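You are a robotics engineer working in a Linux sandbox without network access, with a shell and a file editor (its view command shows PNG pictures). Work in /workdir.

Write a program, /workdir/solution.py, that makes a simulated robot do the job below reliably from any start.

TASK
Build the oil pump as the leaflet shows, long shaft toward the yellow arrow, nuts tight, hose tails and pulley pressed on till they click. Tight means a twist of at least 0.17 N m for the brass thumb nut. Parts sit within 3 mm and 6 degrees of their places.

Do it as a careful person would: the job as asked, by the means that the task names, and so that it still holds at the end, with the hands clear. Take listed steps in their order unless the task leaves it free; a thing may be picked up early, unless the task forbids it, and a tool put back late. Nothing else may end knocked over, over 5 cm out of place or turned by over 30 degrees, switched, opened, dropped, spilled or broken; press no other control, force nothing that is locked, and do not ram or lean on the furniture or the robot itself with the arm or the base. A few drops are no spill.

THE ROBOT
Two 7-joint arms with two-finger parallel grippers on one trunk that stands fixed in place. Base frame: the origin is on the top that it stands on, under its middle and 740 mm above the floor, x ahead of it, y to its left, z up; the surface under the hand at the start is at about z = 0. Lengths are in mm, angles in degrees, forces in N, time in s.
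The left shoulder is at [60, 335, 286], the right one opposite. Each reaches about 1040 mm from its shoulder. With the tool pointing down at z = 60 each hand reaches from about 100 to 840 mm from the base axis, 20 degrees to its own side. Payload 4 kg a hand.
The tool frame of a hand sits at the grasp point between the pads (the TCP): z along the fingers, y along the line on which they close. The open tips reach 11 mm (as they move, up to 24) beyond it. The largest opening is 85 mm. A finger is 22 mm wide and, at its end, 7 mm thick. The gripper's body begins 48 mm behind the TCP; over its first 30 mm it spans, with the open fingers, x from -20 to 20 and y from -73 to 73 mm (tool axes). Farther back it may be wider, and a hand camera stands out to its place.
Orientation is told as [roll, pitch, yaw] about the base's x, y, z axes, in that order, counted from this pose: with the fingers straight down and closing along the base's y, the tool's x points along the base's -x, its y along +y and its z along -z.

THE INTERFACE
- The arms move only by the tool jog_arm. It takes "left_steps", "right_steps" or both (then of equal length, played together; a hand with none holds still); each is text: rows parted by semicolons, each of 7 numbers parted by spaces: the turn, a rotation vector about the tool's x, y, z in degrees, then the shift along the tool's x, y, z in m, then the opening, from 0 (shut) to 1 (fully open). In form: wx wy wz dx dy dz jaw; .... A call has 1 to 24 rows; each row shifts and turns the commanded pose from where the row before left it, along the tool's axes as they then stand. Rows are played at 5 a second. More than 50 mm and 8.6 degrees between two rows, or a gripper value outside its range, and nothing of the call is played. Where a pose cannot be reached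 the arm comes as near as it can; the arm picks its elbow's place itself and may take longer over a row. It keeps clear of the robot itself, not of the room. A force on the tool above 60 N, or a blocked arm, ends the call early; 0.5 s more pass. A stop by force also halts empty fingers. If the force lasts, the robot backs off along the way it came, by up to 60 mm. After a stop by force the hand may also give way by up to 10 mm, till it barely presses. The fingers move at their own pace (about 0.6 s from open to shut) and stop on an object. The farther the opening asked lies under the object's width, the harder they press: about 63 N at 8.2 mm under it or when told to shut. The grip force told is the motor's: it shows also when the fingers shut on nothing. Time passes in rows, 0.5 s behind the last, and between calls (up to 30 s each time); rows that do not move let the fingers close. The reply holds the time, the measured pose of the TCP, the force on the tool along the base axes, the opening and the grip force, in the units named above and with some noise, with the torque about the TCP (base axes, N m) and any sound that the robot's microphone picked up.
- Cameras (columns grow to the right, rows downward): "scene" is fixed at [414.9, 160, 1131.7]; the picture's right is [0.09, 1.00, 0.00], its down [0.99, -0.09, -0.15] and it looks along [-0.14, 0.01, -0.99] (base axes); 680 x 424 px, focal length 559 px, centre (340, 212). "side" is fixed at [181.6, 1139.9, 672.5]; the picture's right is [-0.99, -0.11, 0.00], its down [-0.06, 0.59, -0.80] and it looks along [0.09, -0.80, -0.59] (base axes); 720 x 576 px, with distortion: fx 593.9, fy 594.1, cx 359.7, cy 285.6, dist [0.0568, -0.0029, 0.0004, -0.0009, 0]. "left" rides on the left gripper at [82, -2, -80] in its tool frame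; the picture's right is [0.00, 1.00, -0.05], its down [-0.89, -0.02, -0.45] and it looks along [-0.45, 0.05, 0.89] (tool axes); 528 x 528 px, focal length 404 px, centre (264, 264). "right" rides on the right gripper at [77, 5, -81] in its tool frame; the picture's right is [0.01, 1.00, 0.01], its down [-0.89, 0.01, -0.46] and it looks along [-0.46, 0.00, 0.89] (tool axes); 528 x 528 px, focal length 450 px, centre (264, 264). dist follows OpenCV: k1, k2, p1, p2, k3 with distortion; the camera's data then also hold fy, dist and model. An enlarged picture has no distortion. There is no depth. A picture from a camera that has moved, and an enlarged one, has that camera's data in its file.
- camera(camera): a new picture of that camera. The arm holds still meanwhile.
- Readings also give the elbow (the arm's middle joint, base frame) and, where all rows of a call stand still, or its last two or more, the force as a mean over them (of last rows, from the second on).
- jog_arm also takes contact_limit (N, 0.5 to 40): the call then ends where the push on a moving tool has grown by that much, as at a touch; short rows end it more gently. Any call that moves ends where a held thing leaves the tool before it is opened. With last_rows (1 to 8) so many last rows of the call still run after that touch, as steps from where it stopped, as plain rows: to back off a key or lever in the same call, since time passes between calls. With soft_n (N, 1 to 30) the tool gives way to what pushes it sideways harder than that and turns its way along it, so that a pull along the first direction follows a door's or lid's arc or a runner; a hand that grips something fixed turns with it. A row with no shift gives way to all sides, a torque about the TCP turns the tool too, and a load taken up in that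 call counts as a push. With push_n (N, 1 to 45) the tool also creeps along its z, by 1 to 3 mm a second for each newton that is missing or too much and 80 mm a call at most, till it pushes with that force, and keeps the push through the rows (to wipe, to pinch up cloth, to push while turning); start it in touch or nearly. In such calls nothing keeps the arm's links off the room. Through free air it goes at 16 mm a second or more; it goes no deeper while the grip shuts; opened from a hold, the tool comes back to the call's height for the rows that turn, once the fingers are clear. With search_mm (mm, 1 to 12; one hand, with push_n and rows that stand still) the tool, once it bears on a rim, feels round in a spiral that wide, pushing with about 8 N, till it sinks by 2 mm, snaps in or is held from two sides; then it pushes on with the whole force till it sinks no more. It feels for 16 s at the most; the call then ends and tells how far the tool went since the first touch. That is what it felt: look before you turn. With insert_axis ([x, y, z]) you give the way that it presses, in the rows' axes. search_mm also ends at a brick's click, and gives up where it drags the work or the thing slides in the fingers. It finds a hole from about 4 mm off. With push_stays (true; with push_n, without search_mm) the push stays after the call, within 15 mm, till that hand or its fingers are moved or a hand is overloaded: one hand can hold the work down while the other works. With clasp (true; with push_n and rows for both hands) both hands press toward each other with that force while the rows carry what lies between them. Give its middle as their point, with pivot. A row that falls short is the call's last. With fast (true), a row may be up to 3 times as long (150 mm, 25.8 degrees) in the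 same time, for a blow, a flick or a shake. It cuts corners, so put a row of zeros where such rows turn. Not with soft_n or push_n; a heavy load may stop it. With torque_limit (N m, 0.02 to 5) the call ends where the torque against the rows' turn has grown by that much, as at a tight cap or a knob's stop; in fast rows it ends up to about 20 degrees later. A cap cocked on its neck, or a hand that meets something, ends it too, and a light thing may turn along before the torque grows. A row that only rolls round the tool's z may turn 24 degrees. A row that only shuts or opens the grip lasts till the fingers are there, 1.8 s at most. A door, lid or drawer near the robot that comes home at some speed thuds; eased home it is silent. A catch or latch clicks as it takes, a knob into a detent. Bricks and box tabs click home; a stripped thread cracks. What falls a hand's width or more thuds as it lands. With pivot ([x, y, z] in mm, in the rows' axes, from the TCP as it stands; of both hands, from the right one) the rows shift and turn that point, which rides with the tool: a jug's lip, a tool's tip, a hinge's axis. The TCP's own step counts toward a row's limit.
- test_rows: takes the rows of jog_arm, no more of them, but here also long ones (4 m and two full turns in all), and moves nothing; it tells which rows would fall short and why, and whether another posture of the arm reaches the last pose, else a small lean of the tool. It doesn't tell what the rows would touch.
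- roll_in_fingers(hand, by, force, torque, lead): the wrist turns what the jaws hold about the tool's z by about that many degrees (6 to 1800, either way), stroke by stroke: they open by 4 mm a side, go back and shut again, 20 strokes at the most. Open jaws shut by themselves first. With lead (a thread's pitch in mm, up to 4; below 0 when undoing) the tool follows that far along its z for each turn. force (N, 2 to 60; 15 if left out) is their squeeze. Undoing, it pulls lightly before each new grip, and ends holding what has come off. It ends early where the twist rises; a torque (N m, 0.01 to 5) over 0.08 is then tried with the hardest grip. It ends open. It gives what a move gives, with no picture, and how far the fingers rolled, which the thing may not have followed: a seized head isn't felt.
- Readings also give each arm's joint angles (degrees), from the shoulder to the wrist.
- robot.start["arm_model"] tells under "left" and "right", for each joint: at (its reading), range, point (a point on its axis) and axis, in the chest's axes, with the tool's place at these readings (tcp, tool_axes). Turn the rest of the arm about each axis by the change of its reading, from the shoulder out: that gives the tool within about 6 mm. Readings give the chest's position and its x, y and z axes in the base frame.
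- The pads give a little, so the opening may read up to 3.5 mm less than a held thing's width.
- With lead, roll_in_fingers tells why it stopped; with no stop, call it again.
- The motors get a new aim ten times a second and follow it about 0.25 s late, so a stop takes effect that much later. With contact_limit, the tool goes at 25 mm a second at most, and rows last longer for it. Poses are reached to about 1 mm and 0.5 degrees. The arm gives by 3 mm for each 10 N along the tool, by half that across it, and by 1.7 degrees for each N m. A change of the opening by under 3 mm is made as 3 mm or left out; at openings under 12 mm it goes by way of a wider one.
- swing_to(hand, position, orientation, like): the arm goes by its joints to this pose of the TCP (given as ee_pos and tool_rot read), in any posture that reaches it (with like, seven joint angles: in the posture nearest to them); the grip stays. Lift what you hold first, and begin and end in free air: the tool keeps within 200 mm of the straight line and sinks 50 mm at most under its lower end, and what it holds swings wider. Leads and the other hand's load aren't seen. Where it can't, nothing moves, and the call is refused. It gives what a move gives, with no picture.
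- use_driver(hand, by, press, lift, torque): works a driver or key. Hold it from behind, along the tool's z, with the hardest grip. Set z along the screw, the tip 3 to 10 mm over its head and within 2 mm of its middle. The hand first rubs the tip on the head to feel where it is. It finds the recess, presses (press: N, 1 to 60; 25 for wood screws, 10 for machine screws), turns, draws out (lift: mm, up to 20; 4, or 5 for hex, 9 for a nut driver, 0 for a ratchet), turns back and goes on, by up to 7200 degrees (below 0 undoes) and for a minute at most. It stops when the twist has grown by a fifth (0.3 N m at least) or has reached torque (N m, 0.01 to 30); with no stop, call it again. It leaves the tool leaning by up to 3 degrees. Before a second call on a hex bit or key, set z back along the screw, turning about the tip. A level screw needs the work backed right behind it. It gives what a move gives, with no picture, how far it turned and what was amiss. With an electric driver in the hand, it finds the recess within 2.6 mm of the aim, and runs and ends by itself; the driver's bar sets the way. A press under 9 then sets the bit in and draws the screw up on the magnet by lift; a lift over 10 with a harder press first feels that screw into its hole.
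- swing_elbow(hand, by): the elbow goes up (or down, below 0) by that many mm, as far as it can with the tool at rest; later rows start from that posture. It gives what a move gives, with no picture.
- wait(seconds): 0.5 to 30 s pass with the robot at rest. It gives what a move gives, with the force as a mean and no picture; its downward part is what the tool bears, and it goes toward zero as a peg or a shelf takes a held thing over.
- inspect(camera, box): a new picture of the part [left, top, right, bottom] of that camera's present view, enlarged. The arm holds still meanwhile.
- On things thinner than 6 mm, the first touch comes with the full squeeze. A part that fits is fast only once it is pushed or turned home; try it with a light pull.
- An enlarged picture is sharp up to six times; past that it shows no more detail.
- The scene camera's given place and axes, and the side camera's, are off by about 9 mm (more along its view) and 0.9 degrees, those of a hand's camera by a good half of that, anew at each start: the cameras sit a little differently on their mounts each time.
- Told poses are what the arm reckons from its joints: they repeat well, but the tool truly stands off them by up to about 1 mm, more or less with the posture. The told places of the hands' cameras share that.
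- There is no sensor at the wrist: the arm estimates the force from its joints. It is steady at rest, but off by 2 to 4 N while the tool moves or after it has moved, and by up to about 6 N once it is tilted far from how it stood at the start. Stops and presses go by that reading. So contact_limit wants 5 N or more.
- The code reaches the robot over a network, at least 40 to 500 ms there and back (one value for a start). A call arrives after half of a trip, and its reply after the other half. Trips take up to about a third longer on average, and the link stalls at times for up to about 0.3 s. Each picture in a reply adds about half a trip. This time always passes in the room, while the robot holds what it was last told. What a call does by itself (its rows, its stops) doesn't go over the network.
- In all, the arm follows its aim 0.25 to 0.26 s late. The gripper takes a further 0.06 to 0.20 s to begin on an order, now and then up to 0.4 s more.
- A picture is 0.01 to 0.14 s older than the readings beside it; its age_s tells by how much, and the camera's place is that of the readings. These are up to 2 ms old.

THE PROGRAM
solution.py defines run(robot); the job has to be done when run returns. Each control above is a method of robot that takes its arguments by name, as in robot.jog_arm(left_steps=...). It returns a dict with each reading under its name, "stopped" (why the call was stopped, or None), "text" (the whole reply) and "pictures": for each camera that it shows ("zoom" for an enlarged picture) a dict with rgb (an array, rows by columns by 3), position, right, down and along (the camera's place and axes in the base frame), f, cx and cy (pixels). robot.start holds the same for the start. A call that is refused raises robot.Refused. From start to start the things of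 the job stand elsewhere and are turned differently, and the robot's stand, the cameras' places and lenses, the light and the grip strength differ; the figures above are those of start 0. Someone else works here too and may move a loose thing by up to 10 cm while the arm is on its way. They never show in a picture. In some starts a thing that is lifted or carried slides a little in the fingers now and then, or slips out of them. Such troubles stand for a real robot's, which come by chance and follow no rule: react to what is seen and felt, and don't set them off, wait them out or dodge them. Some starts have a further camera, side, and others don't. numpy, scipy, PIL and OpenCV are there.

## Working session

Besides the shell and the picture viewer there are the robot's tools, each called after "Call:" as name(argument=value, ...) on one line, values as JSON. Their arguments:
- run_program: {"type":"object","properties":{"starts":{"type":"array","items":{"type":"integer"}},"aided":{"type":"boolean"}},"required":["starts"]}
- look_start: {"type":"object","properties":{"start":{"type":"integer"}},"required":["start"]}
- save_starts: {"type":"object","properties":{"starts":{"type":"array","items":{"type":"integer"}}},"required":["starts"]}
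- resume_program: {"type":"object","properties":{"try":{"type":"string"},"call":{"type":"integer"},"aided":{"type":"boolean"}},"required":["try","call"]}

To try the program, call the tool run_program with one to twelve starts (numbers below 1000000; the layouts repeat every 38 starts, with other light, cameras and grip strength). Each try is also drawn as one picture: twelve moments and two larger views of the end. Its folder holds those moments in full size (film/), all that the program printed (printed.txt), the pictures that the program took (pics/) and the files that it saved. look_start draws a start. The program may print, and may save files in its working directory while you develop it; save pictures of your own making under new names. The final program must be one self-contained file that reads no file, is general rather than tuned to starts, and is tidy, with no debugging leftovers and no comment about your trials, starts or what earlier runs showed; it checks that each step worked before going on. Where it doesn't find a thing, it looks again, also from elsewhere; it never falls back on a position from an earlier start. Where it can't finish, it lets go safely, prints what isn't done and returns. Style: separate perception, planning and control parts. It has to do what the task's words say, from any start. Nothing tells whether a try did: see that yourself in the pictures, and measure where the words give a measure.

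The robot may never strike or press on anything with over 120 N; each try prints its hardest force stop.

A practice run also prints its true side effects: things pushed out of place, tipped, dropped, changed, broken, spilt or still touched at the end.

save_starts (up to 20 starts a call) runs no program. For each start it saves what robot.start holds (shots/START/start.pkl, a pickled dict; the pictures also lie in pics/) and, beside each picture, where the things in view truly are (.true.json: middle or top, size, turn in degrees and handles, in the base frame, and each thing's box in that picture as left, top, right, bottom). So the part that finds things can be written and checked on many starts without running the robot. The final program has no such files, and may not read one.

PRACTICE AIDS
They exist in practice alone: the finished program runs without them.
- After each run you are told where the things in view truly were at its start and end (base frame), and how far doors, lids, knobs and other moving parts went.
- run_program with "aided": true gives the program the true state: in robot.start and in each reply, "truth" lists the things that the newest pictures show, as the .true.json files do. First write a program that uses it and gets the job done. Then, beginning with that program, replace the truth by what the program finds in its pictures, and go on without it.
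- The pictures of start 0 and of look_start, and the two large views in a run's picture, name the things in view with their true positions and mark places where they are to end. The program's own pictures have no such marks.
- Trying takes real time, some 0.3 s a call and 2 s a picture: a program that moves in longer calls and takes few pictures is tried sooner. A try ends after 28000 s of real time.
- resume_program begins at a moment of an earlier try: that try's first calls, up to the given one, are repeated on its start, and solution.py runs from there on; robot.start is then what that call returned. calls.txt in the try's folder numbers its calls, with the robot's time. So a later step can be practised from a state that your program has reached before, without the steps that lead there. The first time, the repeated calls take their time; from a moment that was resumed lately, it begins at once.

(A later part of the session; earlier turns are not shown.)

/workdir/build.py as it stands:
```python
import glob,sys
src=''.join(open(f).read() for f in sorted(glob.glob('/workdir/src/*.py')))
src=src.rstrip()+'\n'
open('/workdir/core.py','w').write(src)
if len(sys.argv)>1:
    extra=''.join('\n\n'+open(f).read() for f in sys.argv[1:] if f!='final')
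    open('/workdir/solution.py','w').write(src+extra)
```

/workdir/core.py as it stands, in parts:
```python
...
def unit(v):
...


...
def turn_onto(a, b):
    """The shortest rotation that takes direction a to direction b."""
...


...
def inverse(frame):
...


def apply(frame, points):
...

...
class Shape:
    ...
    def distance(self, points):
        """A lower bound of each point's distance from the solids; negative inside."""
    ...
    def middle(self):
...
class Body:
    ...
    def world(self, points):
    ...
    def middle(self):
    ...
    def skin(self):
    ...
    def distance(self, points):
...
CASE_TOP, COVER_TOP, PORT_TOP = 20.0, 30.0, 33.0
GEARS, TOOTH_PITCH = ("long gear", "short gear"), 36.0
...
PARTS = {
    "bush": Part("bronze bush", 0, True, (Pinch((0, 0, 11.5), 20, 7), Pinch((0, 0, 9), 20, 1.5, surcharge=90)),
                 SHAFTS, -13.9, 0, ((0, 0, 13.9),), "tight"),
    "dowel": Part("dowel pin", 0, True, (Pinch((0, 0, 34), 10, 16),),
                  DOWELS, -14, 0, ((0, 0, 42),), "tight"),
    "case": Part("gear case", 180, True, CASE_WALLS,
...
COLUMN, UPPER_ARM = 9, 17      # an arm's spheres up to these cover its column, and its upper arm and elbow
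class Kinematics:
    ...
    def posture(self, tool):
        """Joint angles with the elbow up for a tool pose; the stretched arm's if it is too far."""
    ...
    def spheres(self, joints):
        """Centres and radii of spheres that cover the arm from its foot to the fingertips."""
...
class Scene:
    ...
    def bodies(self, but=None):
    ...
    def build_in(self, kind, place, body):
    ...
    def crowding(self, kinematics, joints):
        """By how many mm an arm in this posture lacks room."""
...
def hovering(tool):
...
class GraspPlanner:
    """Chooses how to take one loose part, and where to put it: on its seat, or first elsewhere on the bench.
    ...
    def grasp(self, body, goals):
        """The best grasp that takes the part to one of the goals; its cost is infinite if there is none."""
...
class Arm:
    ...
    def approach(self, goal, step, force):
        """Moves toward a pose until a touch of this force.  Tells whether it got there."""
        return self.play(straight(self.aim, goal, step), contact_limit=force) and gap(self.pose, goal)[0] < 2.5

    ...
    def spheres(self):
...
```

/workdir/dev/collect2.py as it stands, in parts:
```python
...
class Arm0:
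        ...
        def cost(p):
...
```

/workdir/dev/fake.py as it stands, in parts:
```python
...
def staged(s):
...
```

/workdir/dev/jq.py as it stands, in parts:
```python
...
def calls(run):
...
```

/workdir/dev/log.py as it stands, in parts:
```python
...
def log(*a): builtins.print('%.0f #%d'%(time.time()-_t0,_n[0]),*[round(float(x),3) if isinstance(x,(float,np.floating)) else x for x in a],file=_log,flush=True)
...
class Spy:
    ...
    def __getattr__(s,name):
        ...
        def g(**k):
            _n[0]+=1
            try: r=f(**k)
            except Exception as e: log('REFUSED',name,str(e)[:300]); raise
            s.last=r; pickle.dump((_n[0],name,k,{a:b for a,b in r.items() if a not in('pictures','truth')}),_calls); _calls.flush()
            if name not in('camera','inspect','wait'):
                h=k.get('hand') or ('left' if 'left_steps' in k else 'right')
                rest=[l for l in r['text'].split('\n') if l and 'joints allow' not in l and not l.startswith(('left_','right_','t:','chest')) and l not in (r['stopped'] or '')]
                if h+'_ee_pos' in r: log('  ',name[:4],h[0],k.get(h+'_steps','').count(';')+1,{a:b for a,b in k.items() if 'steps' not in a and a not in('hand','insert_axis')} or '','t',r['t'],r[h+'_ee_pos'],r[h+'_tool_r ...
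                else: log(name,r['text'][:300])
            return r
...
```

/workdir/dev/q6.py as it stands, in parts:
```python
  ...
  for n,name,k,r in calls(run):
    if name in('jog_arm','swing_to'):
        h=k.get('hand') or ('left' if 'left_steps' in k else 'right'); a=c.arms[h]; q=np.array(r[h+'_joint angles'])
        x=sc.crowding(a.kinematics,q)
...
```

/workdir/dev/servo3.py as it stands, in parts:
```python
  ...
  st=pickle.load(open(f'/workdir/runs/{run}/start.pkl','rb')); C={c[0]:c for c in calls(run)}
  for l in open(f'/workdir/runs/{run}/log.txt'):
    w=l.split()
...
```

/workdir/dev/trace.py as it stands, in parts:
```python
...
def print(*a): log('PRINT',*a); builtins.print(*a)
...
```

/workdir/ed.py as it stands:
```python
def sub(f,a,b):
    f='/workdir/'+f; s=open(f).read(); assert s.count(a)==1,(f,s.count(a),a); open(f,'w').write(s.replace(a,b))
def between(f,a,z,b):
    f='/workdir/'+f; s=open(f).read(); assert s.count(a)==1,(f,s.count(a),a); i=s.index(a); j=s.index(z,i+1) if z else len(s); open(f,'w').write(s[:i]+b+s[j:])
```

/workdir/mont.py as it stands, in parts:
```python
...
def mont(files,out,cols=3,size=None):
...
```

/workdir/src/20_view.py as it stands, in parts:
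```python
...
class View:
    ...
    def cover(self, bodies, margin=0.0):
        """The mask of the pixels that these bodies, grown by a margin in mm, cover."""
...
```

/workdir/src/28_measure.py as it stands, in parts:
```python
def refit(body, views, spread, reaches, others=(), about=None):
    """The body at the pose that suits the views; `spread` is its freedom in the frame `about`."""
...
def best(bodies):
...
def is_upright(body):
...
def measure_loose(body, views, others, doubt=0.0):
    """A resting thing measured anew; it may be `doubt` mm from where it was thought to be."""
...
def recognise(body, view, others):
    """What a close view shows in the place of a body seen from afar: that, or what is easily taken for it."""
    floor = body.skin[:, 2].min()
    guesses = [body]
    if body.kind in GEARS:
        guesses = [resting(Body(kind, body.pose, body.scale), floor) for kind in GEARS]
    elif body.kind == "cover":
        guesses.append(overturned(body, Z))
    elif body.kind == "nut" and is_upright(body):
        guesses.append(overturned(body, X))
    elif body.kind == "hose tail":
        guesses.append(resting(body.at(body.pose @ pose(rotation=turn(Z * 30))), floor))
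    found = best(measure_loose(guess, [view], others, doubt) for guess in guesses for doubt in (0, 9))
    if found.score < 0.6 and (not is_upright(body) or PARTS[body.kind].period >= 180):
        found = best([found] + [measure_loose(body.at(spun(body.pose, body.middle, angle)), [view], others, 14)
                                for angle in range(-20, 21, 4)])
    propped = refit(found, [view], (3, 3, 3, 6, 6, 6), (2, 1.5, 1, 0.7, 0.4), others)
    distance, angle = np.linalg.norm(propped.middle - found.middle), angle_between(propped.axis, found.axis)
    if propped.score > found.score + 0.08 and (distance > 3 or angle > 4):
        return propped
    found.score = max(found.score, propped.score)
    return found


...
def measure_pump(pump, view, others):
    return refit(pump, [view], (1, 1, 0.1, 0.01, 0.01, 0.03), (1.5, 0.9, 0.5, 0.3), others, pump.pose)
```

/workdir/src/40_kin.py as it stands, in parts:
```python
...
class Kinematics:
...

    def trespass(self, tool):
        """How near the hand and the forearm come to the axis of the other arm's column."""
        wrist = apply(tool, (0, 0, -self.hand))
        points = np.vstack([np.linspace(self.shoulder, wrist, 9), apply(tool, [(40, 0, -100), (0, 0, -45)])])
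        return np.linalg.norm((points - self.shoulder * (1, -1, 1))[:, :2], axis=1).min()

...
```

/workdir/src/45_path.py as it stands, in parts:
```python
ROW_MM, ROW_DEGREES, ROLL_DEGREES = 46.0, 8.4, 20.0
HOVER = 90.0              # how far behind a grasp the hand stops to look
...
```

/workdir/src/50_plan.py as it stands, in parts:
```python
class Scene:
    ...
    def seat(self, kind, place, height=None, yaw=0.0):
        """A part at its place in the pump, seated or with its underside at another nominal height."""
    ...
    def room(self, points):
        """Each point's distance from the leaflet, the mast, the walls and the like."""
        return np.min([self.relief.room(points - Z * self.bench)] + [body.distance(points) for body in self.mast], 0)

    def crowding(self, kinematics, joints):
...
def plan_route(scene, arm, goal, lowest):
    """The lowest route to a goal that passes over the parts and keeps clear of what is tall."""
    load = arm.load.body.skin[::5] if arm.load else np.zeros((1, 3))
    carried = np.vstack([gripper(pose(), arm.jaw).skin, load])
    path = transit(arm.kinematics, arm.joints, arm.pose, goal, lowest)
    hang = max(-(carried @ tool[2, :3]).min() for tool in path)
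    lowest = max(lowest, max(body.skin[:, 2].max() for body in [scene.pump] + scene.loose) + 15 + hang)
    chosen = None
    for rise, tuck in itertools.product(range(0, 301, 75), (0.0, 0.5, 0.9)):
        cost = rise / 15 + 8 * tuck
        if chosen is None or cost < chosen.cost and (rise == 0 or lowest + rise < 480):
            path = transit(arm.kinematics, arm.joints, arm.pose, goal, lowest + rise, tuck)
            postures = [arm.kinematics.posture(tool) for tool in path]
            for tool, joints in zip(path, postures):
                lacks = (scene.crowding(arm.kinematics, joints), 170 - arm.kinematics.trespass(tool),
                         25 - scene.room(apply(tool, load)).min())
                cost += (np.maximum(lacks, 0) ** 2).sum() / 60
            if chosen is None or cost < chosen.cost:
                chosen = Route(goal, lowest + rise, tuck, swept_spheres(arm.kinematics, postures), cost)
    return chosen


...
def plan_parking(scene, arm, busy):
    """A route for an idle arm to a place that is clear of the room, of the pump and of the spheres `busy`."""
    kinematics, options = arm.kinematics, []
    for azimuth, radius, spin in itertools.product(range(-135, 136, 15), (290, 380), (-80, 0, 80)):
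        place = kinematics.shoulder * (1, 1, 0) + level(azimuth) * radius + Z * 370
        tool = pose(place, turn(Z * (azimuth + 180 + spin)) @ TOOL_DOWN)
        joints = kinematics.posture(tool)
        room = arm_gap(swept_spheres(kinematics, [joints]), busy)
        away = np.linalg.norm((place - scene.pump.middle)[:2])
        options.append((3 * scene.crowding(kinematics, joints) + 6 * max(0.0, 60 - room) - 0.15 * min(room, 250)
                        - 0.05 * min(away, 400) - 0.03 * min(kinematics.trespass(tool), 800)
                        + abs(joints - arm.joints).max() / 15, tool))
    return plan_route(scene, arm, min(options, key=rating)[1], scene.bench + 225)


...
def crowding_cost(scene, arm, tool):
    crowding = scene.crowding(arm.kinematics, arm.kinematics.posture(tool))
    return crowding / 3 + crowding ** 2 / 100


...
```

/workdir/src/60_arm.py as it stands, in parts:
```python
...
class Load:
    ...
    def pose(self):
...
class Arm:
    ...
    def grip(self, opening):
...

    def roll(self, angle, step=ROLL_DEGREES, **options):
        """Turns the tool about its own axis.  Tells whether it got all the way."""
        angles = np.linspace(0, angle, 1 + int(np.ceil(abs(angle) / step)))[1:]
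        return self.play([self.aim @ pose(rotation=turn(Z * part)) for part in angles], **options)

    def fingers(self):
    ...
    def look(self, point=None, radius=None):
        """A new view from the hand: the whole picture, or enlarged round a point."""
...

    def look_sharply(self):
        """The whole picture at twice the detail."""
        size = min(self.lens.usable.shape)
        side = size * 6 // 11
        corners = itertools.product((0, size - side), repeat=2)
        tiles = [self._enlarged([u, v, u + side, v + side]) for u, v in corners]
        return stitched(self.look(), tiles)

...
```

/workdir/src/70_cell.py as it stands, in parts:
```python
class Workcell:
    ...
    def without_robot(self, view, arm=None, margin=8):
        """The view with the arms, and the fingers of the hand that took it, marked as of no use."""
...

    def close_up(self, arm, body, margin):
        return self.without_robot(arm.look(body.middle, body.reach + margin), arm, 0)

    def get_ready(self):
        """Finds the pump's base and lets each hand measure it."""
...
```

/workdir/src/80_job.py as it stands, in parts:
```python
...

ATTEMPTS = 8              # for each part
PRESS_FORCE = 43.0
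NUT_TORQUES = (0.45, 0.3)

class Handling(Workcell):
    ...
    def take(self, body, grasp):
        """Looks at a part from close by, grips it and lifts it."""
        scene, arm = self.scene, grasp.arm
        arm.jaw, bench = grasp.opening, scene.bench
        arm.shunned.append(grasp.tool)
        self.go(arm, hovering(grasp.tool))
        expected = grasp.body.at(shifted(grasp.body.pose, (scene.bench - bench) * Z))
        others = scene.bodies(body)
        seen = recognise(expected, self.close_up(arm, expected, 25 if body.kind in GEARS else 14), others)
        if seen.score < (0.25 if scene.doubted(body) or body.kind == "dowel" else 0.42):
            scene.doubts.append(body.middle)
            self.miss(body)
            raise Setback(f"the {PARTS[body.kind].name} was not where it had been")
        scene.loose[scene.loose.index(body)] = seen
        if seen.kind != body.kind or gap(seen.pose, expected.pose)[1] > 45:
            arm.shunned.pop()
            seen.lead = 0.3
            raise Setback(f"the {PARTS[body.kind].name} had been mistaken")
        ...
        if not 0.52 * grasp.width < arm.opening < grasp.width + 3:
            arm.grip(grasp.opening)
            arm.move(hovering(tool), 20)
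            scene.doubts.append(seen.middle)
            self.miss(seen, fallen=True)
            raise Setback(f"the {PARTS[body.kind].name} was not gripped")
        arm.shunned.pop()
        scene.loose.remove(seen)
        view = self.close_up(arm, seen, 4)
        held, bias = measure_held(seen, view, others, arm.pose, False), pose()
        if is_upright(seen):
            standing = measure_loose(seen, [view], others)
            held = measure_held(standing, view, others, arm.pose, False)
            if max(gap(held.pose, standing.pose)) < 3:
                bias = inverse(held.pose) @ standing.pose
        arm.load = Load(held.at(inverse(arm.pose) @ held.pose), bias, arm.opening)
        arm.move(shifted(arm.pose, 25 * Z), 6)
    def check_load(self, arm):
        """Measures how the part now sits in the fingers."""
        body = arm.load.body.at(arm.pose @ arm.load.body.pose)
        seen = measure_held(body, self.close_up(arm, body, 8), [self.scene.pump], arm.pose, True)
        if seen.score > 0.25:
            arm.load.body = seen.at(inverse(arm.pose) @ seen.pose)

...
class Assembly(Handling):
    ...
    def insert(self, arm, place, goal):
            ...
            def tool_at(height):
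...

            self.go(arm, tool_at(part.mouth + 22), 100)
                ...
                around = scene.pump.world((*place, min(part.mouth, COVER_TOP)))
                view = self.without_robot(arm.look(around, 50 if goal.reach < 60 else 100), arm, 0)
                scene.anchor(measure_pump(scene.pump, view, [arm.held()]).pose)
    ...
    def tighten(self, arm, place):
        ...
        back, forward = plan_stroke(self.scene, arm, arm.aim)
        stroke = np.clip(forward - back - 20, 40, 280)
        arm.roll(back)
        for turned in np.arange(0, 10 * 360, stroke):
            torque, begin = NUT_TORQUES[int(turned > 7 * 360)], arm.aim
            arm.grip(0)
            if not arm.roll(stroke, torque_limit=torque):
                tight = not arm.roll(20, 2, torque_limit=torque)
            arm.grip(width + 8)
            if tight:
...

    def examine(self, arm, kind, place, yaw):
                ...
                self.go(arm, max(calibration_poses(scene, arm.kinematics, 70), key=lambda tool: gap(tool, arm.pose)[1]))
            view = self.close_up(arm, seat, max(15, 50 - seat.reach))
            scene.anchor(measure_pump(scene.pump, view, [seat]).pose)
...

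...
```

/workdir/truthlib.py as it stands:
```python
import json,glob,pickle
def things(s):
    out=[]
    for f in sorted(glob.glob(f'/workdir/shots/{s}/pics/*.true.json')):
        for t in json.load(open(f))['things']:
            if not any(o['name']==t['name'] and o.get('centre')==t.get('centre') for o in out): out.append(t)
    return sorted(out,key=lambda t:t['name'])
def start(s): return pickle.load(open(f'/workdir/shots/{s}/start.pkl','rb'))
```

```bash
cd /workdir && export OMP_NUM_THREADS=1 && python3 - <<'E'
from ed import *
# recognise
sub('src/28_measure.py','''    if body.kind in GEARS:
        guesses''','''    if body.kind in GEARS and is_upright(body):
        guesses''')
sub('src/28_measure.py','''    found = best(measure_loose(guess, [view], others, doubt) for guess in guesses for doubt in (0, 9))
''','''    found = max((measure_loose(guess, [view], others, doubt) for guess in guesses for doubt in (0, 9)),
                key=lambda seen: seen.score + 0.04 * (seen.kind == body.kind))
''')
sub('src/28_measure.py','''    return refit(pump, [view], (1, 1, 0.1, 0.01, 0.01, 0.03), (1.5, 0.9, 0.5, 0.3), others, pump.pose)
''','''    """The pump measured anew: at its known height from above, at its known distance from the side."""
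    sight = unit(pump.world((0, 0, COVER_TOP)) - view.eye)
    about = pose(pump.pose[:3, 3], turn_onto(Z, Z if sight[2] < -0.6 else sight * (1, 1, 0)))
    return refit(pump, [view], (1, 1, 0.1, 0.01, 0.01, 0.03), (2, 1.5, 0.9, 0.5, 0.3), others, about)
''')
# close up
sub('src/70_cell.py','''    def close_up(self, arm, body, margin):
        return self.without_robot(arm.look(body.middle, body.reach + margin), arm, 0)

''','')
sub('src/60_arm.py','''    def look_sharply(self):''','''    def close_up(self, point, radius):
        """An enlarged view round a point, with the fingers marked as of no use."""
        view = self.look(point, radius)
        view.usable &= ~view.cover([self.fingers()])
        return view

    def look_sharply(self):''')
sub('src/80_job.py','''        seen = recognise(expected, self.close_up(arm, expected, 25 if body.kind in GEARS else 14), others)
''','''        view = arm.close_up(expected.middle, expected.reach + (25 if body.kind in GEARS else 14))
        seen = recognise(expected, view, others)
''')
sub('src/80_job.py','self.close_up(arm, seen, 4)','arm.close_up(seen.middle, seen.reach + 4)')
sub('src/80_job.py','self.close_up(arm, body, 8)','arm.close_up(body.middle, body.reach + 8)')
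sub('src/80_job.py','self.close_up(arm, seat, max(15, 50 - seat.reach))','arm.close_up(seat.middle, max(seat.reach + 15, 50))')
sub('src/80_job.py','self.without_robot(arm.look(around, 50 if goal.reach < 60 else 100), arm, 0)','arm.close_up(around, 50 if goal.reach < 60 else 100)')
# rolls
sub('src/45_path.py','ROW_MM, ROW_DEGREES, ROLL_DEGREES = 46.0, 8.4, 20.0','ROW_MM, ROW_DEGREES = 46.0, 8.4')
sub('src/60_arm.py','step=ROLL_DEGREES','step=ROW_DEGREES')
sub('src/80_job.py','''        stroke = np.clip(forward - back - 20, 40, 280)
        arm.roll(back)
        for turned in np.arange(0, 10 * 360, stroke):
            torque, begin = NUT_TORQUES[int(turned > 7 * 360)], arm.aim
            arm.grip(0)
            if not arm.roll(stroke, torque_limit=torque):
                tight = not arm.roll(20, 2, torque_limit=torque)
''','''        stroke = np.clip(forward - back - 20, 40, 200)
        arm.roll(max(back, (back + forward - stroke) / 2 - 10))
        for turns in np.arange(0, 11, stroke / 360):
            torque, begin = float(np.interp(turns, *NUT_TORQUES)), arm.aim
            arm.grip(0)
            if not arm.roll(stroke, torque_limit=torque):
                tight = not arm.roll(20, 2, torque_limit=min(torque, 0.28))
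''')
sub('src/80_job.py','NUT_TORQUES = (0.45, 0.3)','NUT_TORQUES = ((6, 9), (0.42, 0.2))       # turns, and the twist then asked: weak pads may slip before the higher one')
sub('src/80_job.py','ATTEMPTS = 8 ','ATTEMPTS = 10')
sub('src/50_plan.py','return crowding / 3 + crowding ** 2 / 100','return crowding / 3 + crowding ** 2 / 15')
sub('src/50_plan.py','''        return np.min([self.relief.room(points - Z * self.bench)] + [body.distance(points) for body in self.mast], 0)
''','''        foot, pole = (body.distance(points) for body in self.mast)
        return np.min([self.relief.room(points - Z * self.bench), foot + 25, pole], 0)
''')
sub('src/50_plan.py','''    for azimuth, radius, spin in itertools.product(range(-135, 136, 15), (290, 380), (-80, 0, 80)):
''','''    azimuths = np.arange(-45, 136, 15) * np.sign(kinematics.shoulder[1])
    for azimuth, radius, spin in itertools.product(azimuths, (290, 380), (-80, 0, 80)):
''')
sub('src/50_plan.py','''                         25 - scene.room(apply(tool, load)).min())
''','''                         25 - scene.room(apply(tool, load)).min(), 8 * arm.kinematics.overreach(joints))
''')
sub('src/40_kin.py','''    def trespass(self, tool):''','''    def overreach(self, joints):
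        """By how many degrees the elbow is too straight, or the wrist too bent."""
        return max(self.limits[3, 0] + 10 - joints[3], abs(joints[5]) + 4 - self.limits[5, 1])

    def trespass(self, tool):''')
E
grep -n "def cover" -A14 src/20_view.py; python3 build.py; cat dev/p2.py; cat dev/p3.py
```

```text
67:    def cover(self, bodies, margin=0.0):
68-        """The mask of the pixels that these bodies, grown by a margin in mm, cover."""
69-        mask = np.zeros(self.usable.shape, np.uint8)
70-        for body in bodies:
71-            pixels = np.clip(self.project(body.skin), -2e4, 2e4)
72-            stroke = round(2 * margin * min(self.pixels_per_mm(body.middle), 40))
73-            for corners in np.split(np.rint(pixels).astype(np.int32), body.shape.rims[1:]):
74-                hull = cv2.convexHull(corners)
75-                cv2.fillConvexPoly(mask, hull, 1)
76-                if stroke:
77-                    cv2.polylines(mask, [hull], True, 1, stroke)
78-        return mask.astype(bool)
79-
80-    def hide_spheres(self, centres, radii):
81-        mask = np.ones(self.usable.shape, np.uint8)
from fake import *
from multiprocessing import Pool
cv2.setNumThreads(1)
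def one(s):
    c=staged(s); scene=c.scene; out=[]; t0=time.time()
    for kind,part in PARTS.items():
        for place in part.places:
            o=kind[:2]
            for i in range(3):
                t=time.time()
                try: body,g=c.choose(kind,place)
                except Setback as e: o+='!!'+str(e); break
                o+=':%s%d/%d'%(g.arm.hand[0],g.cost,angle_between(g.tool[:3,2],-Z))+('(%.0fs)'%(time.time()-t) if time.time()-t>5 else '')
                scene.loose.remove(body); P=GraspPlanner(scene,c.ready_arms,g.body,place)
                goal=P.destination(g.arm,g.body,g.tool,g.width,P.seat_goals if g.direct else P.bench_goals)[1]
                if g.direct: break
                scene.loose.append(goal); o+='>'
            scene.build_in(kind,place,scene.seat(kind,place)); out.append(o)
    return s,' '.join(out),round(time.time()-t0)
if __name__=='__main__':
    for r in Pool(2).imap(one,[int(x) for x in sys.argv[1:]] or S11): print(*r,flush=True)
from fake import *
ims=[]
for s,kind in eval(sys.argv[1]):
    c=staged(s); scene=c.scene
    for k in PARTS:
        if k==kind: break
        scene.loose=[b for b in scene.loose if b.kind!=k]
        for p in PARTS[k].places: scene.build_in(k,p,scene.seat(k,p))
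    h=scene.relief.height; im=cv2.applyColorMap(np.clip(h*.8,0,255).astype(np.uint8),cv2.COLORMAP_VIRIDIS)[...,::-1]; im=cv2.resize(im,None,fx=3,fy=3,interpolation=0)
    for b in scene.bodies():
        cv2.polylines(im,[cv2.convexHull((((b.skin[:,:2]-scene.relief.grid.corner)/10+.5)*3)[:,::-1].astype(np.int32))],True,(255,0,0) if b.kind==kind else (255,255,255),1)
    ims.append(im[40:380])
    for b in [b for b in scene.loose if b.kind==kind]:
        P=GraspPlanner(scene,c.ready_arms,b,PARTS[kind].places[-1])
        opts=[(cost,reach_cost(a.kinematics,t),P.approach(t,w)[0],crowding_cost(scene,a,t),P.destination(a,b,t,w,P.seat_goals)[0]) for aside in ((-9,9),(-9,-6),(6,9)) for t,w,cost in pinch_poses(b,aside) for a in c.ready_arms if np.isfinite(reach_cost(a.kinematics,t)) and (kind!='dowel' or t[2,2]<-.95)]
        print(s,kind,b.middle.round(),len(opts),'direct',np.round(min(opts,key=lambda o:np.minimum(o,999).sum())),'any',np.round(min(opts,key=lambda o:np.minimum(o[:4],999).sum())))
mont(ims,'/workdir/v/a.png',2,660)
```

```bash
cd /workdir && export OMP_NUM_THREADS=1 && python3 - <<'E'
from ed import *
sub('dev/p2.py','''                if g.direct: break''','''                K=g.arm.kinematics; x=[max(scene.crowding(K,K.posture(t)) for t in (g.tool,hovering(g.tool))),scene.crowding(K,K.posture(goal.pose@inverse(g.body.pose)@g.tool))]
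                if max(x)>15: o+='[[%d,%d]]'%tuple(x)
                if g.direct: break''')
E
cd dev && time python3 p2.py
```

```text
2 bu:r37/14 bu:l95/44 do:l211/14(7s)[[47,0]] do:l272/0[[55,0]] ca:r23/0 lo:l14/0 sh:r25/0 co:l22/0 nu:r16/0 nu:r37/0 nu:r58/0[[15,0]] nu:l72/29>:l15/0 ho:r125/6(15s)>:l92/51 ho:r181/8(10s)[[16,0]]>:l89/51 pu:r16/0 56
3 bu:r19/0 bu:r19/0 do:l113/0[[31,0]] do:l176/0[[45,0]] ca:l19/0 lo:r24/0 sh:l64/25 co:r20/0 nu:l24/0 nu:r31/0 nu:l59/14(5s)>:l19/0 nu:l81/29>:l19/0 ho:r142/21(11s)>:l87/51 ho:l143/8(8s)>:r85/51 pu:l53/14[[17,0]] 51
5 bu:r21/0 bu:l45/0 do:r99/0[[27,0]] do:r149/14[[36,0]] ca:l36/0 lo:r15/0 sh:r52/14[[15,0]] co:r42/0 nu:l15/0 nu:r43/0[[16,0]] nu:l25/0 nu:l49/14>:r14/0 ho:r145/6(5s)[[17,0]]>:r93/36 ho:r153/10>:r93/36 pu:r37/0 30
10 bu:r30/0 bu:r30/0 do:r31/0 do:r30/0 ca:l29/0 lo:l81/44 sh:r48/0[[15,0]] co:l44/14 nu:l46/0(5s)>:r31/0 nu:l24/0 nu:l36/0 nu:l86/29>:r28/0 ho:r96/36 ho:l163/6[[20,0]]>:l91/36 pu:r24/0 28
11 bu:l20/0 bu:l46/0 do:l83/0[[23,0]] do:l101/0[[27,0]] ca:l16/0 lo:l14/0 sh:r17/0 co:r57/14 nu:r15/0 nu:l15/0 nu:r24/0 nu:r121/0[[35,0]] ho:l101/36 ho:l170/8(9s)>:r88/51 pu:l44/14 31
13 bu:r80/29[[16,0]] bu:r85/14[[23,0]] do:r67/14 do:r94/14[[23,0]] ca:l23/0 lo:r25/0 sh:r28/0 co:l47/14 nu:l21/0 nu:r23/0 nu:l15/0 nu:l44/0 ho:r116/6>:r91/51 ho:r130/6>:r94/51 pu:r61/29 28
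18 bu:r32/0 bu:r60/29 do:r96/29 do:r129/14[[33,0]] ca:l15/0 lo:r15/0 sh:l14/0 co:r30/0 nu:l14/0 nu:r16/0 nu:l28/0 nu:l41/0 ho:r119/6(14s)>:l92/51 ho:r203/23(8s)[[16,0]]>:r99/36 pu:r51/29 46
19 bu:l23/0 bu:l79/0 do:r135/14(8s)[[32,0]] do:r158/45[[28,0]] ca:r30/0 lo:l19/0 sh:l30/0 co:l23/0 nu:l20/0 nu:l22/0 nu:l31/0 nu:r69/0[[17,0]] ho:l101/36 ho:l232/13>:r96/36 pu:r33/14 31
24 bu:r20/0 bu:l93/0[[26,0]] do:l166/0(6s)[[41,0]] do:l278/14[[55,0]] ca:r40/0 lo:r143/2>:l98/48 sh:r84/14[[18,0]] co:r33/0 nu:l25/0 nu:l16/0 nu:r35/0 nu:l58/14>:r15/0 ho:l179/36(7s)[[30,0]] ho:l121/6>:r94/51 pu:r16/0 46
25 bu:r29/0 bu:l34/0 do:l149/0(8s)[[36,0]] do:l176/29[[38,0]] ca:r35/0 lo:r14/0 sh:r15/0 co:r21/0 nu:r19/0 nu:r19/0 nu:r34/0 nu:l57/14>:l15/0 ho:l194/21(13s)[[20,0]]>:l99/36 ho:r199/7(10s)>:l87/51 pu:r60/29 53
34 bu:l20/0 bu:l60/29 do:r212/29(7s)[[42,0]] do:r354/29[[64,0]] ca:l16/0 lo:l14/0 sh:r74/45 co:l23/0 nu:r18/0 nu:l29/0 nu:r51/0 nu:r79/0[[27,0]] ho:r111/8(9s)>:l85/51 ho:l119/6(6s)>:r94/36 pu:l19/0 44
36 bu:l67/0[[19,0]] bu:r149/29(8s)[[35,0]] do:l94/0[[22,0]] do:r196/44[[37,6]] ca:r32/0 lo:r18/0 sh:r21/0 co:l19/0 nu:r20/0 nu:l21/0 nu:l38/0[[16,0]] nu:r169/44[[28,0]]>:l14/0 ho:l160/8(8s)>:r87/51 ho:r473/36[[64,0]]>:r90/36 pu:r16/0 42
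real	4m22.900s
user	8m7.736s
sys	0m10.123s
```

```bash
cd /workdir && export OMP_NUM_THREADS=1 && cat > dev/p3.py <<'E'
from fake import *
ims=[]
for s,kind in eval(sys.argv[1]):
    c=staged(s); scene=c.scene
    for k in PARTS:
        if k==kind: break
        scene.loose=[b for b in scene.loose if b.kind!=k]
        for p in PARTS[k].places: scene.build_in(k,p,scene.seat(k,p))
    h=scene.relief.height; im=cv2.applyColorMap(np.clip(h*.5,0,255).astype(np.uint8),cv2.COLORMAP_VIRIDIS)[...,::-1]; im=cv2.resize(im,None,fx=3,fy=3,interpolation=0)
    for b in scene.bodies():
        cv2.polylines(im,[cv2.convexHull((((b.skin[:,:2]-scene.relief.grid.corner)/10+.5)*3)[:,::-1].astype(np.int32))],True,(255,0,0) if b.kind==kind else (255,255,255),1)
    ims.append(im[40:380])
    for b in [b for b in scene.loose if b.kind==kind]:
        P=GraspPlanner(scene,c.ready_arms,b,PARTS[kind].places[-1]); g=P.grasp(b,P.seat_goals)
        if not np.isfinite(g.cost): g=P.grasp(b,P.bench_goals)
        K=g.arm.kinematics
        for t in (g.tool,hovering(g.tool)):
            C,R=K.spheres(K.posture(t)); lack=R+15-scene.room(C); lack[:COLUMN]=-99; lack[COLUMN:UPPER_ARM]/=4; i=lack.argmax()
            print(s,kind,b.middle.round(),round(g.cost),round(lack[i]),'sph',i,C[i].round(),'relief' if scene.relief.room(C[i]-Z*scene.bench)<=scene.room(C[i][None])[0]+1e-6 else 'mast')
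mont(ims,'/workdir/v/a.png',2,660)
E
cd dev && python3 p3.py '[(2,"dowel"),(24,"dowel"),(34,"dowel"),(36,"hose tail")]'
```

```text
2 dowel [ 230. -322.   17.] 276 55 sph 26 [ 225. -325.   88.] relief
2 dowel [ 230. -322.   17.] 276 41 sph 26 [ 225. -325.  178.] relief
2 dowel [ 228. -365.   17.] 210 47 sph 26 [ 224. -350.   86.] relief
2 dowel [ 228. -365.   17.] 210 45 sph 26 [ 218. -328.  173.] relief
24 dowel [ 213. -256.   18.] 279 55 sph 26 [ 213. -271.   87.] relief
24 dowel [ 213. -256.   18.] 279 19 sph 27 [ 213. -283.  130.] relief
24 dowel [ 214. -299.   18.] 160 41 sph 26 [ 214. -299.   89.] relief
24 dowel [ 214. -299.   18.] 160 1 sph 27 [ 214. -299.  134.] relief
34 dowel [817. -30.  17.] 358 65 sph 26 [802. -55.  81.] relief
34 dowel [817. -30.  17.] 358 30 sph 26 [780. -94. 159.] relief
34 dowel [862. -27.  17.] 212 42 sph 26 [838. -51.  78.] relief
34 dowel [862. -27.  17.] 212 17 sph 26 [806. -83. 156.] relief
36 hose tail [443. -49.   5.] 614 77 sph 22 [525.  -9. 214.] relief
36 hose tail [443. -49.   5.] 614 77 sph 25 [518. -13. 192.] relief
36 hose tail [ 140. -337.    5.] 655 58 sph 23 [ 242. -260.  133.] relief
36 hose tail [ 140. -337.    5.] 655 65 sph 25 [ 243. -259.  169.] relief
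```

View /workdir/v/a.png

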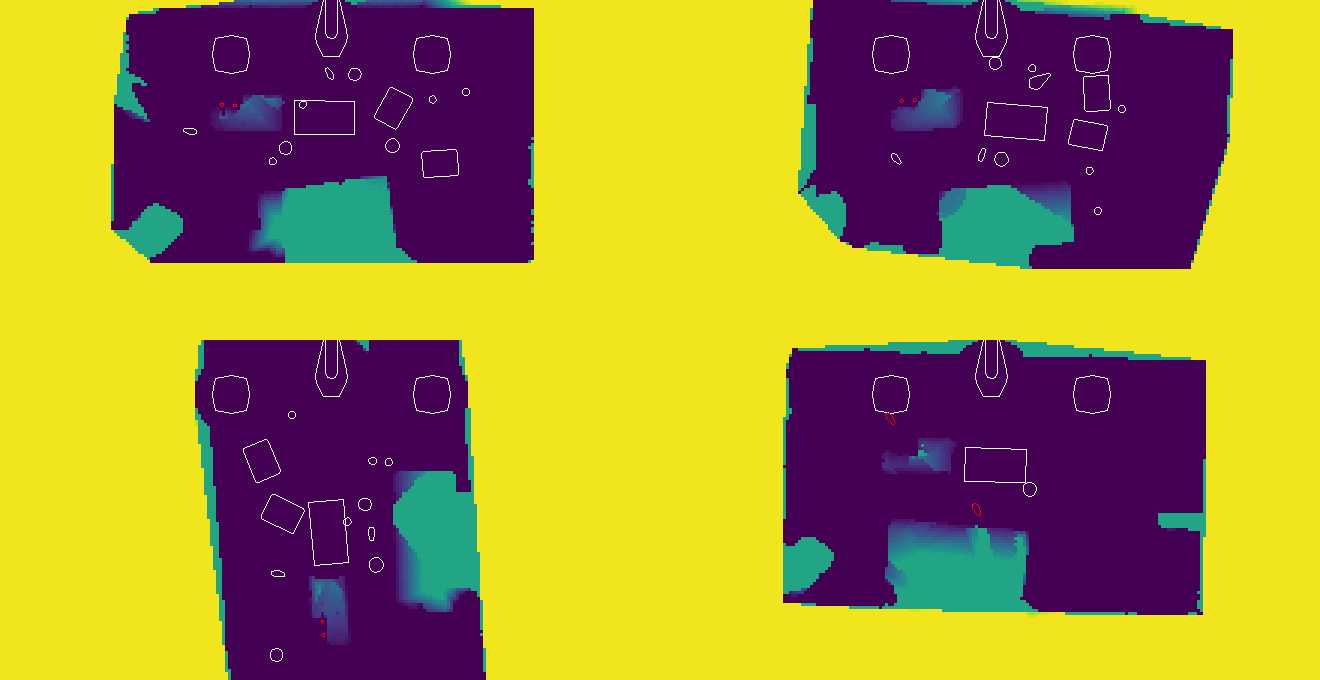

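```bash
cd /workdir && python3 build.py dev/log.py dev/trace.py
python3 -c "import ast;ast.parse(open('solution.py').read())"
```

```text
(no output)
```

Call:
run_program(starts=[4,24,34,36], aided=true)

```text
start 4: the program ran to its end; ended at 1325 s after 658 calls; force stops 0; side effects: none; picture: runs/018_start4/film.png
truly, at the start (base frame, mm): gear case middle [251.0, 408.0, 9.0], turned -106.0 degrees; pump cover middle [578.0, 235.0, 12.0], turned -35.0 degrees; long shaft gear middle [302.0, -102.0, 41.0], turned -95.0 degrees; short shaft gear middle [172.0, -294.0, 22.0], turned -98.0 degrees; bronze bush middle [442.0, -46.0, 6.0], turned 124.0 degrees; dowel pin middle [259.0, -296.0, 25.0], turned -97.0 degrees; bronze bush middle [396.0, -199.0, 6.0], turned -12.0 degrees; dowel pin middle [254.0, -339.0, 25.0], turned -97.0 degrees; hose tail middle [161.0, -146.0, 7.0], turned 139.0 degrees; hose tail middle [428.0, -330.0, 7.0], turned 161.0 degrees; brass thumb nut middle [417.0, 452.0, 9.0], turned 162.0 degrees; brass thumb nut middle [426.0, 129.0, 9.0], turned 92.0 degrees; brass thumb nut middle [268.0, 235.0, 9.0], turned -17.0 degrees; brass thumb nut middle [187.0, 81.0, 9.0], turned 16.0 degrees; belt pulley middle [417.0, -137.0, 7.0], turned 8.0 degrees; oil pump leaflet middle [610.0, -101.0, 141.0], turned -94.0 degrees
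truly, at the end (base frame, mm): gear case middle [314.0, 12.0, 42.0], turned -94.0 degrees; pump cover middle [314.0, 11.0, 65.0], turned -94.0 degrees; long shaft gear middle [315.0, 29.0, 61.0], turned -100.0 degrees; short shaft gear middle [313.0, -6.0, 42.0], turned -179.0 degrees; bronze bush middle [313.0, -6.0, 25.0], turned -152.0 degrees; dowel pin middle [317.0, 62.0, 39.0], turned -71.0 degrees; bronze bush middle [315.0, 29.0, 25.0], turned 25.0 degrees; dowel pin middle [310.0, -39.0, 39.0], turned -71.0 degrees; hose tail middle [345.0, 9.0, 75.0], turned 161.0 degrees; hose tail middle [283.0, 14.0, 75.0], turned -153.0 degrees; brass thumb nut middle [343.0, -39.0, 72.0], turned 138.0 degrees; brass thumb nut middle [284.0, 62.0, 72.0], turned 137.0 degrees; brass thumb nut middle [278.0, -35.0, 72.0], turned -29.0 degrees; brass thumb nut middle [350.0, 57.0, 72.0], turned -120.0 degrees; belt pulley middle [315.0, 29.0, 99.0], turned -11.0 degrees; jerrycan cap middle [588.0, -601.0, 189.0], turned -74.0 degrees
Trying again: the hose tail slipped out of the fingers.
The oil pump is built.

start 24: the program ran to its end; ended at 1452 s after 652 calls; force stops 0; side effects: none; picture: runs/018_start24/film.png
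truly, at the start (base frame, mm): gear case middle [189.0, 351.0, 2.0], turned 3.0 degrees; pump cover middle [328.0, 322.0, 5.0], turned 78.0 degrees; long shaft gear middle [146.0, 161.0, 8.0], turned 123.0 degrees; short shaft gear middle [89.0, 13.0, 15.0], turned -77.0 degrees; bronze bush middle [249.0, -68.0, -1.0], turned -82.0 degrees; dowel pin middle [213.0, -256.0, 18.0], turned -89.0 degrees; bronze bush middle [373.0, -73.0, -1.0], turned -88.0 degrees; dowel pin middle [214.0, -299.0, 18.0], turned -89.0 degrees; hose tail middle [395.0, -32.0, 0.0], turned 163.0 degrees; hose tail middle [408.0, -318.0, 0.0], turned 42.0 degrees; brass thumb nut middle [447.0, 327.0, 3.0], turned -151.0 degrees; brass thumb nut middle [581.0, 355.0, 3.0], turned 73.0 degrees; brass thumb nut middle [106.0, 136.0, 3.0], turned 11.0 degrees; brass thumb nut middle [242.0, 434.0, 3.0], turned -111.0 degrees; belt pulley middle [409.0, 34.0, 0.0], turned -21.0 degrees; oil pump leaflet middle [598.0, 49.0, 125.0], turned -85.0 degrees
truly, at the end (base frame, mm): gear case middle [284.0, 83.0, 35.0], turned -95.0 degrees; pump cover middle [283.0, 83.0, 57.0], turned -95.0 degrees; long shaft gear middle [285.0, 100.0, 54.0], turned 59.0 degrees; short shaft gear middle [282.0, 65.0, 35.0], turned -86.0 degrees; bronze bush middle [282.0, 65.0, 18.0], turned -64.0 degrees; dowel pin middle [279.0, 33.0, 32.0], turned -140.0 degrees; bronze bush middle [285.0, 100.0, 18.0], turned -92.0 degrees; dowel pin middle [288.0, 132.0, 32.0], turned -92.0 degrees; hose tail middle [314.0, 80.0, 67.0], turned 55.0 degrees; hose tail middle [253.0, 85.0, 67.0], turned -125.0 degrees; brass thumb nut middle [311.0, 32.0, 64.0], turned -46.0 degrees; brass thumb nut middle [255.0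, 133.0, 64.0], turned 141.0 degrees; brass thumb nut middle [320.0, 127.0, 64.0], turned -70.0 degrees; brass thumb nut middle [247.0, 38.0, 64.0], turned -45.0 degrees; belt pulley middle [285.0, 100.0, 92.0], turned -26.0 degrees; jerrycan cap middle [546.0, -535.0, 183.0], turned -75.0 degrees
The oil pump is built.

start 34: the program ran to its end; ended at 1774 s after 742 calls; force stops 0; side effects: none; picture: runs/018_start34/film.png
truly, at the start (base frame, mm): gear case middle [458.0, -162.0, 1.0], turned -116.0 degrees; pump cover middle [282.0, -233.0, 4.0], turned 22.0 degrees; long shaft gear middle [427.0, 112.0, 34.0], turned 165.0 degrees; short shaft gear middle [928.0, -184.0, 14.0], turned 72.0 degrees; bronze bush middle [830.0, 115.0, -2.0], turned 145.0 degrees; dowel pin middle [817.0, -30.0, 18.0], turned 4.0 degrees; bronze bush middle [697.0, 150.0, -2.0], turned -3.0 degrees; dowel pin middle [862.0, -27.0, 18.0], turned 4.0 degrees; hose tail middle [524.0, 134.0, 0.0], turned 1.0 degrees; hose tail middle [658.0, -178.0, 0.0], turned 84.0 degrees; brass thumb nut middle [484.0, 53.0, 2.0], turned -74.0 degrees; brass thumb nut middle [285.0, 191.0, 2.0], turned 38.0 degrees; brass thumb nut middle [281.0, 137.0, 2.0], turned 113.0 degrees; brass thumb nut middle [129.0, -131.0, 2.0], turned -48.0 degrees; belt pulley middle [628.0, 149.0, -1.0], turned -120.0 degrees; oil pump leaflet middle [536.0, 313.0, 126.0], turned 2.0 degrees
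truly, at the end (base frame, mm): gear case middle [520.0, -10.0, 35.0], turned -175.0 degrees; pump cover middle [520.0, -10.0, 58.0], turned 5.0 degrees; long shaft gear middle [503.0, -11.0, 55.0], turned -176.0 degrees; short shaft gear middle [538.0, -8.0, 35.0], turned -158.0 degrees; bronze bush middle [538.0, -8.0, 18.0], turned 127.0 degrees; dowel pin middle [468.0, -14.0, 32.0], turned 39.0 degrees; bronze bush middle [503.0, -11.0, 18.0], turned -87.0 degrees; dowel pin middle [572.0, -6.0, 32.0], turned 8.0 degrees; hose tail middle [518.0, 22.0, 69.0], turned -175.0 degrees; hose tail middle [523.0, -41.0, 69.0], turned 155.0 degrees; brass thumb nut middle [468.0, 20.0, 66.0], turned 146.0 degrees; brass thumb nut middle [573.0, -40.0, 66.0], turned -19.0 degrees; brass thumb nut middle [473.0, -47.0, 66.0], turned 170.0 degrees; brass thumb nut middle [567.0, 28.0, 66.0], turned -101.0 degrees; belt pulley middle [503.0, -11.0, 94.0], turned -146.0 degrees; oil pump leaflet middle [536.0, 313.0, 126.0], turned 2.0 degrees
Trying again: the pump cover had been mistaken.
Trying again: the hose tail slipped out of the fingers.
Trying again: the hose tail did not go home.
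The oil pump is built.

start 36: the program ran to its end; ended at 1611 s after 733 calls; force stops 0; side effects: none; picture: runs/018_start36/film.png
truly, at the start (base frame, mm): gear case middle [95.0, 178.0, 7.0], turned -56.0 degrees; pump cover middle [447.0, 249.0, 10.0], turned -57.0 degrees; long shaft gear middle [289.0, 97.0, 46.0], turned -20.0 degrees; short shaft gear middle [374.0, -402.0, 19.0], turned -95.0 degrees; bronze bush middle [364.0, -218.0, 4.0], turned -109.0 degrees; dowel pin middle [240.0, -278.0, 23.0], turned -19.0 degrees; bronze bush middle [338.0, -158.0, 4.0], turned -167.0 degrees; dowel pin middle [238.0, -321.0, 23.0], turned -132.0 degrees; hose tail middle [443.0, -49.0, 5.0], turned 26.0 degrees; hose tail middle [140.0, -337.0, 5.0], turned 37.0 degrees; brass thumb nut middle [183.0, -263.0, 7.0], turned 21.0 degrees; brass thumb nut middle [358.0, 473.0, 7.0], turned -66.0 degrees; brass thumb nut middle [446.0, 116.0, 7.0], turned -10.0 degrees; brass thumb nut middle [223.0, 147.0, 7.0], turned -50.0 degrees; belt pulley middle [376.0, 128.0, 5.0], turned -31.0 degrees; jerrycan cap middle [568.0, -619.0, 187.0], turned -33.0 degrees
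truly, at the end (base frame, mm): gear case middle [296.0, 14.0, 39.0], turned -92.0 degrees; pump cover middle [296.0, 14.0, 62.0], turned -92.0 degrees; long shaft gear middle [296.0, 31.0, 59.0], turned -53.0 degrees; short shaft gear middle [295.0, -3.0, 39.0], turned 32.0 degrees; bronze bush middle [295.0, -3.0, 23.0], turned -96.0 degrees; dowel pin middle [297.0, 64.0, 36.0], turned -51.0 degrees; bronze bush middle [296.0, 31.0, 23.0], turned 162.0 degrees; dowel pin middle [294.0, -36.0, 36.0], turned -165.0 degrees; hose tail middle [265.0, 15.0, 72.0], turned -46.0 degrees; hose tail middle [326.0, 12.0, 72.0], turned -61.0 degrees; brass thumb nut middle [262.0, -33.0, 69.0], turned -116.0 degrees; brass thumb nut middle [327.0, -35.0, 69.0], turned 70.0 degrees; brass thumb nut middle [330.0, 61.0, 69.0], turned 171.0 degrees; brass thumb nut middle [264.0, 62.0, 69.0], turned -75.0 degrees; belt pulley middle [296.0, 31.0, 96.0], turned 13.0 degrees; small jerrycan middle [589.0, -587.0, 107.0], turned -33.0 degrees
Trying again: the bronze bush was not gripped.
Trying again: the gear case slipped out of the fingers.
The oil pump is built.
```

```bash
cd /workdir && export OMP_NUM_THREADS=1 && cat > dev/audit.py <<'E'
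from jq import *
import re
for run in sys.argv[1:]:
    C=calls(run); odd=[]; nuts=[]; cur=''; q3=0; Fm=0; snaps=0
    L=open(f'/workdir/runs/{run}/log.txt').read()
    marks={int(a):b for a,b in re.findall(r'#(\d+) ===== (\w+)',L)}
    for n,name,k,r in C:
        if n-1 in marks and cur: nuts.append(cur); cur=''
        if name not in('jog_arm','swing_to'): continue
        h=k.get('hand') or ('left' if 'left_steps' in k else 'right'); s=r['stopped'] or ''
        F=np.linalg.norm(r[h+'_force']); M=np.linalg.norm(r[h+'_moment']); Fm=max(Fm,F); q3=max(q3,abs(r[h+'_joint angles'][2])); snaps+='snap' in r['text'].partition('heard:')[2]
        R=np.array([[float(x) for x in w.split()] for w in k[h+'_steps'].split(';')]) if name=='jog_arm' else np.ones((9,7))
        if 'torque_limit' in k:
            slow=abs(R[0,2])<2.1; cur+=('T%.2f'%k['torque_limit'] if s else 'x') if slow else 's' if s else '.'
        elif s and 'as was asked' not in s: odd.append((n,s[:70]))
        if 'out of reach' in r['text']: odd.append((n,r['text'].split('out of reach')[1][35:130].split('\n')[0]))
        if np.abs(R[:,3:6]).sum()>0.03 and 'contact_limit' not in k and len(R)!=24 and (F>7.5 or M>1.0): odd.append((n,'F%.0f M%.1f'%(F,M)))
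        for w in ('crack','lean','block'):
            if w in r['text']: odd.append((n,w))
    print(run,'calls',n,'Fmax %.0f q3 %.0f snaps %d'%(Fm,q3,snaps),'nuts',nuts)
    print('   odd',odd)
    print('  ',' | '.join(re.sub(r'\s+',' ',x) for x in re.findall(r'#\d+ (?:REFUSED.{0,40}|lowered False.*|PRINT Try.*|PRINT Stop.*|HOOK|put down)',L)).replace('PRINT Trying again: the ',''))
    print('   felt',re.findall(r'felt rise (-?\d+\.?\d?)',L),'low',[(int(a),b,float(c)) for a,b,c in re.findall(r'#(\d+) (held True|seated|recognise|pump).*score (.*)',L) if float(c)<.42])
E
cd dev && python3 audit.py 018_start4 018_start24 018_start34 018_start36; python3 q6.py 25 018_start4 018_start24 018_start34 018_start36
```

```text
018_start4 calls 658 Fmax 45 q3 38 snaps 3 nuts ['..........sT0.28', '..........sT0.28', '............sT0.28', '............sT0.28']
   odd [(597, 'stopped in row 5 (right hand): the held thing left the tool; the comma')]
   #581 put down | #598 hose tail slipped out of the fingers.
   felt ['0.7', '-0.1', '0.0', '-0.0'] low []
018_start24 calls 652 Fmax 33 q3 40 snaps 3 nuts ['.........sT0.28', '.........sT0.28', '.............sT0.28', '.........sT0.28']
   odd []
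   #208 put down | #494 put down | #598 put down
   felt ['-0.2', '-0.3', '-0.1', '-0.4'] low []
018_start34 calls 742 Fmax 43 q3 37 snaps 3 nuts ['..........sT0.28', '....sx.....sxsT0.28', '..........sT0.28', '..........sT0.28']
   odd [(150, 'F5 M1.0'), (551, 'stopped in row 5 (left hand): the held thing left the tool; the comman'), (586, 'F8 M0.5'), (692, 'F8 M0.4')]
   #248 pump cover had been mistaken. | #552 hose tail slipped out of the fingers. | #567 put down | #587 REFUSED swing_to it found no way there; nothing | #610 hose tail did not go home. | #625 put down | #676 put down
   felt ['-0.2', '-0.0', '-0.3', '-0.0', '-2.5'] low [(589, 'held True', 0.179), (602, 'seated', 0.161), (606, 'pump', 0.419), (606, 'seated', 0.158)]
018_start36 calls 733 Fmax 46 q3 45 snaps 3 nuts ['..........sxsT0.28', '...............sT0.28', '..........sT0.28', '..............sT0.28']
   odd [(199, 'stopped in row 6 (right hand): the held thing left the tool; the comma')]
   #75 bronze bush was not gripped. | #200 gear case slipped out of the fingers. | #542 put down | #638 put down | #680 put down
   felt ['-0.3', '-0.2', '-0.2', '-0.2'] low []
018_start24 565 jog l 31 sph 21 [ 576. -165.  300.] relief [ 464. -267.   92.] [-0. 36. 42.]
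018_start34 475 jog r 37 sph 24 [316. 253. 215.] relief [281. 192. 115.] [  -0.   -0. -120.]
018_start34 479 jog r 46 sph 26 [285. 192.  71.] relief [285. 192.  26.] [  -0.   -0. -120.]
018_start34 550 jog r 57 sph 25 [ 340. -404.  460.] relief [ 340. -405.  369.] [   0.    0. -115.]
018_start34 585 jog r 57 sph 25 [ 340. -404.  460.] relief [ 341. -405.  370.] [   0.    0. -115.]
018_start34 642 swi r 57 sph 25 [ 340. -405.  460.] relief [ 340. -405.  370.] [   0.    0. -115.]
```

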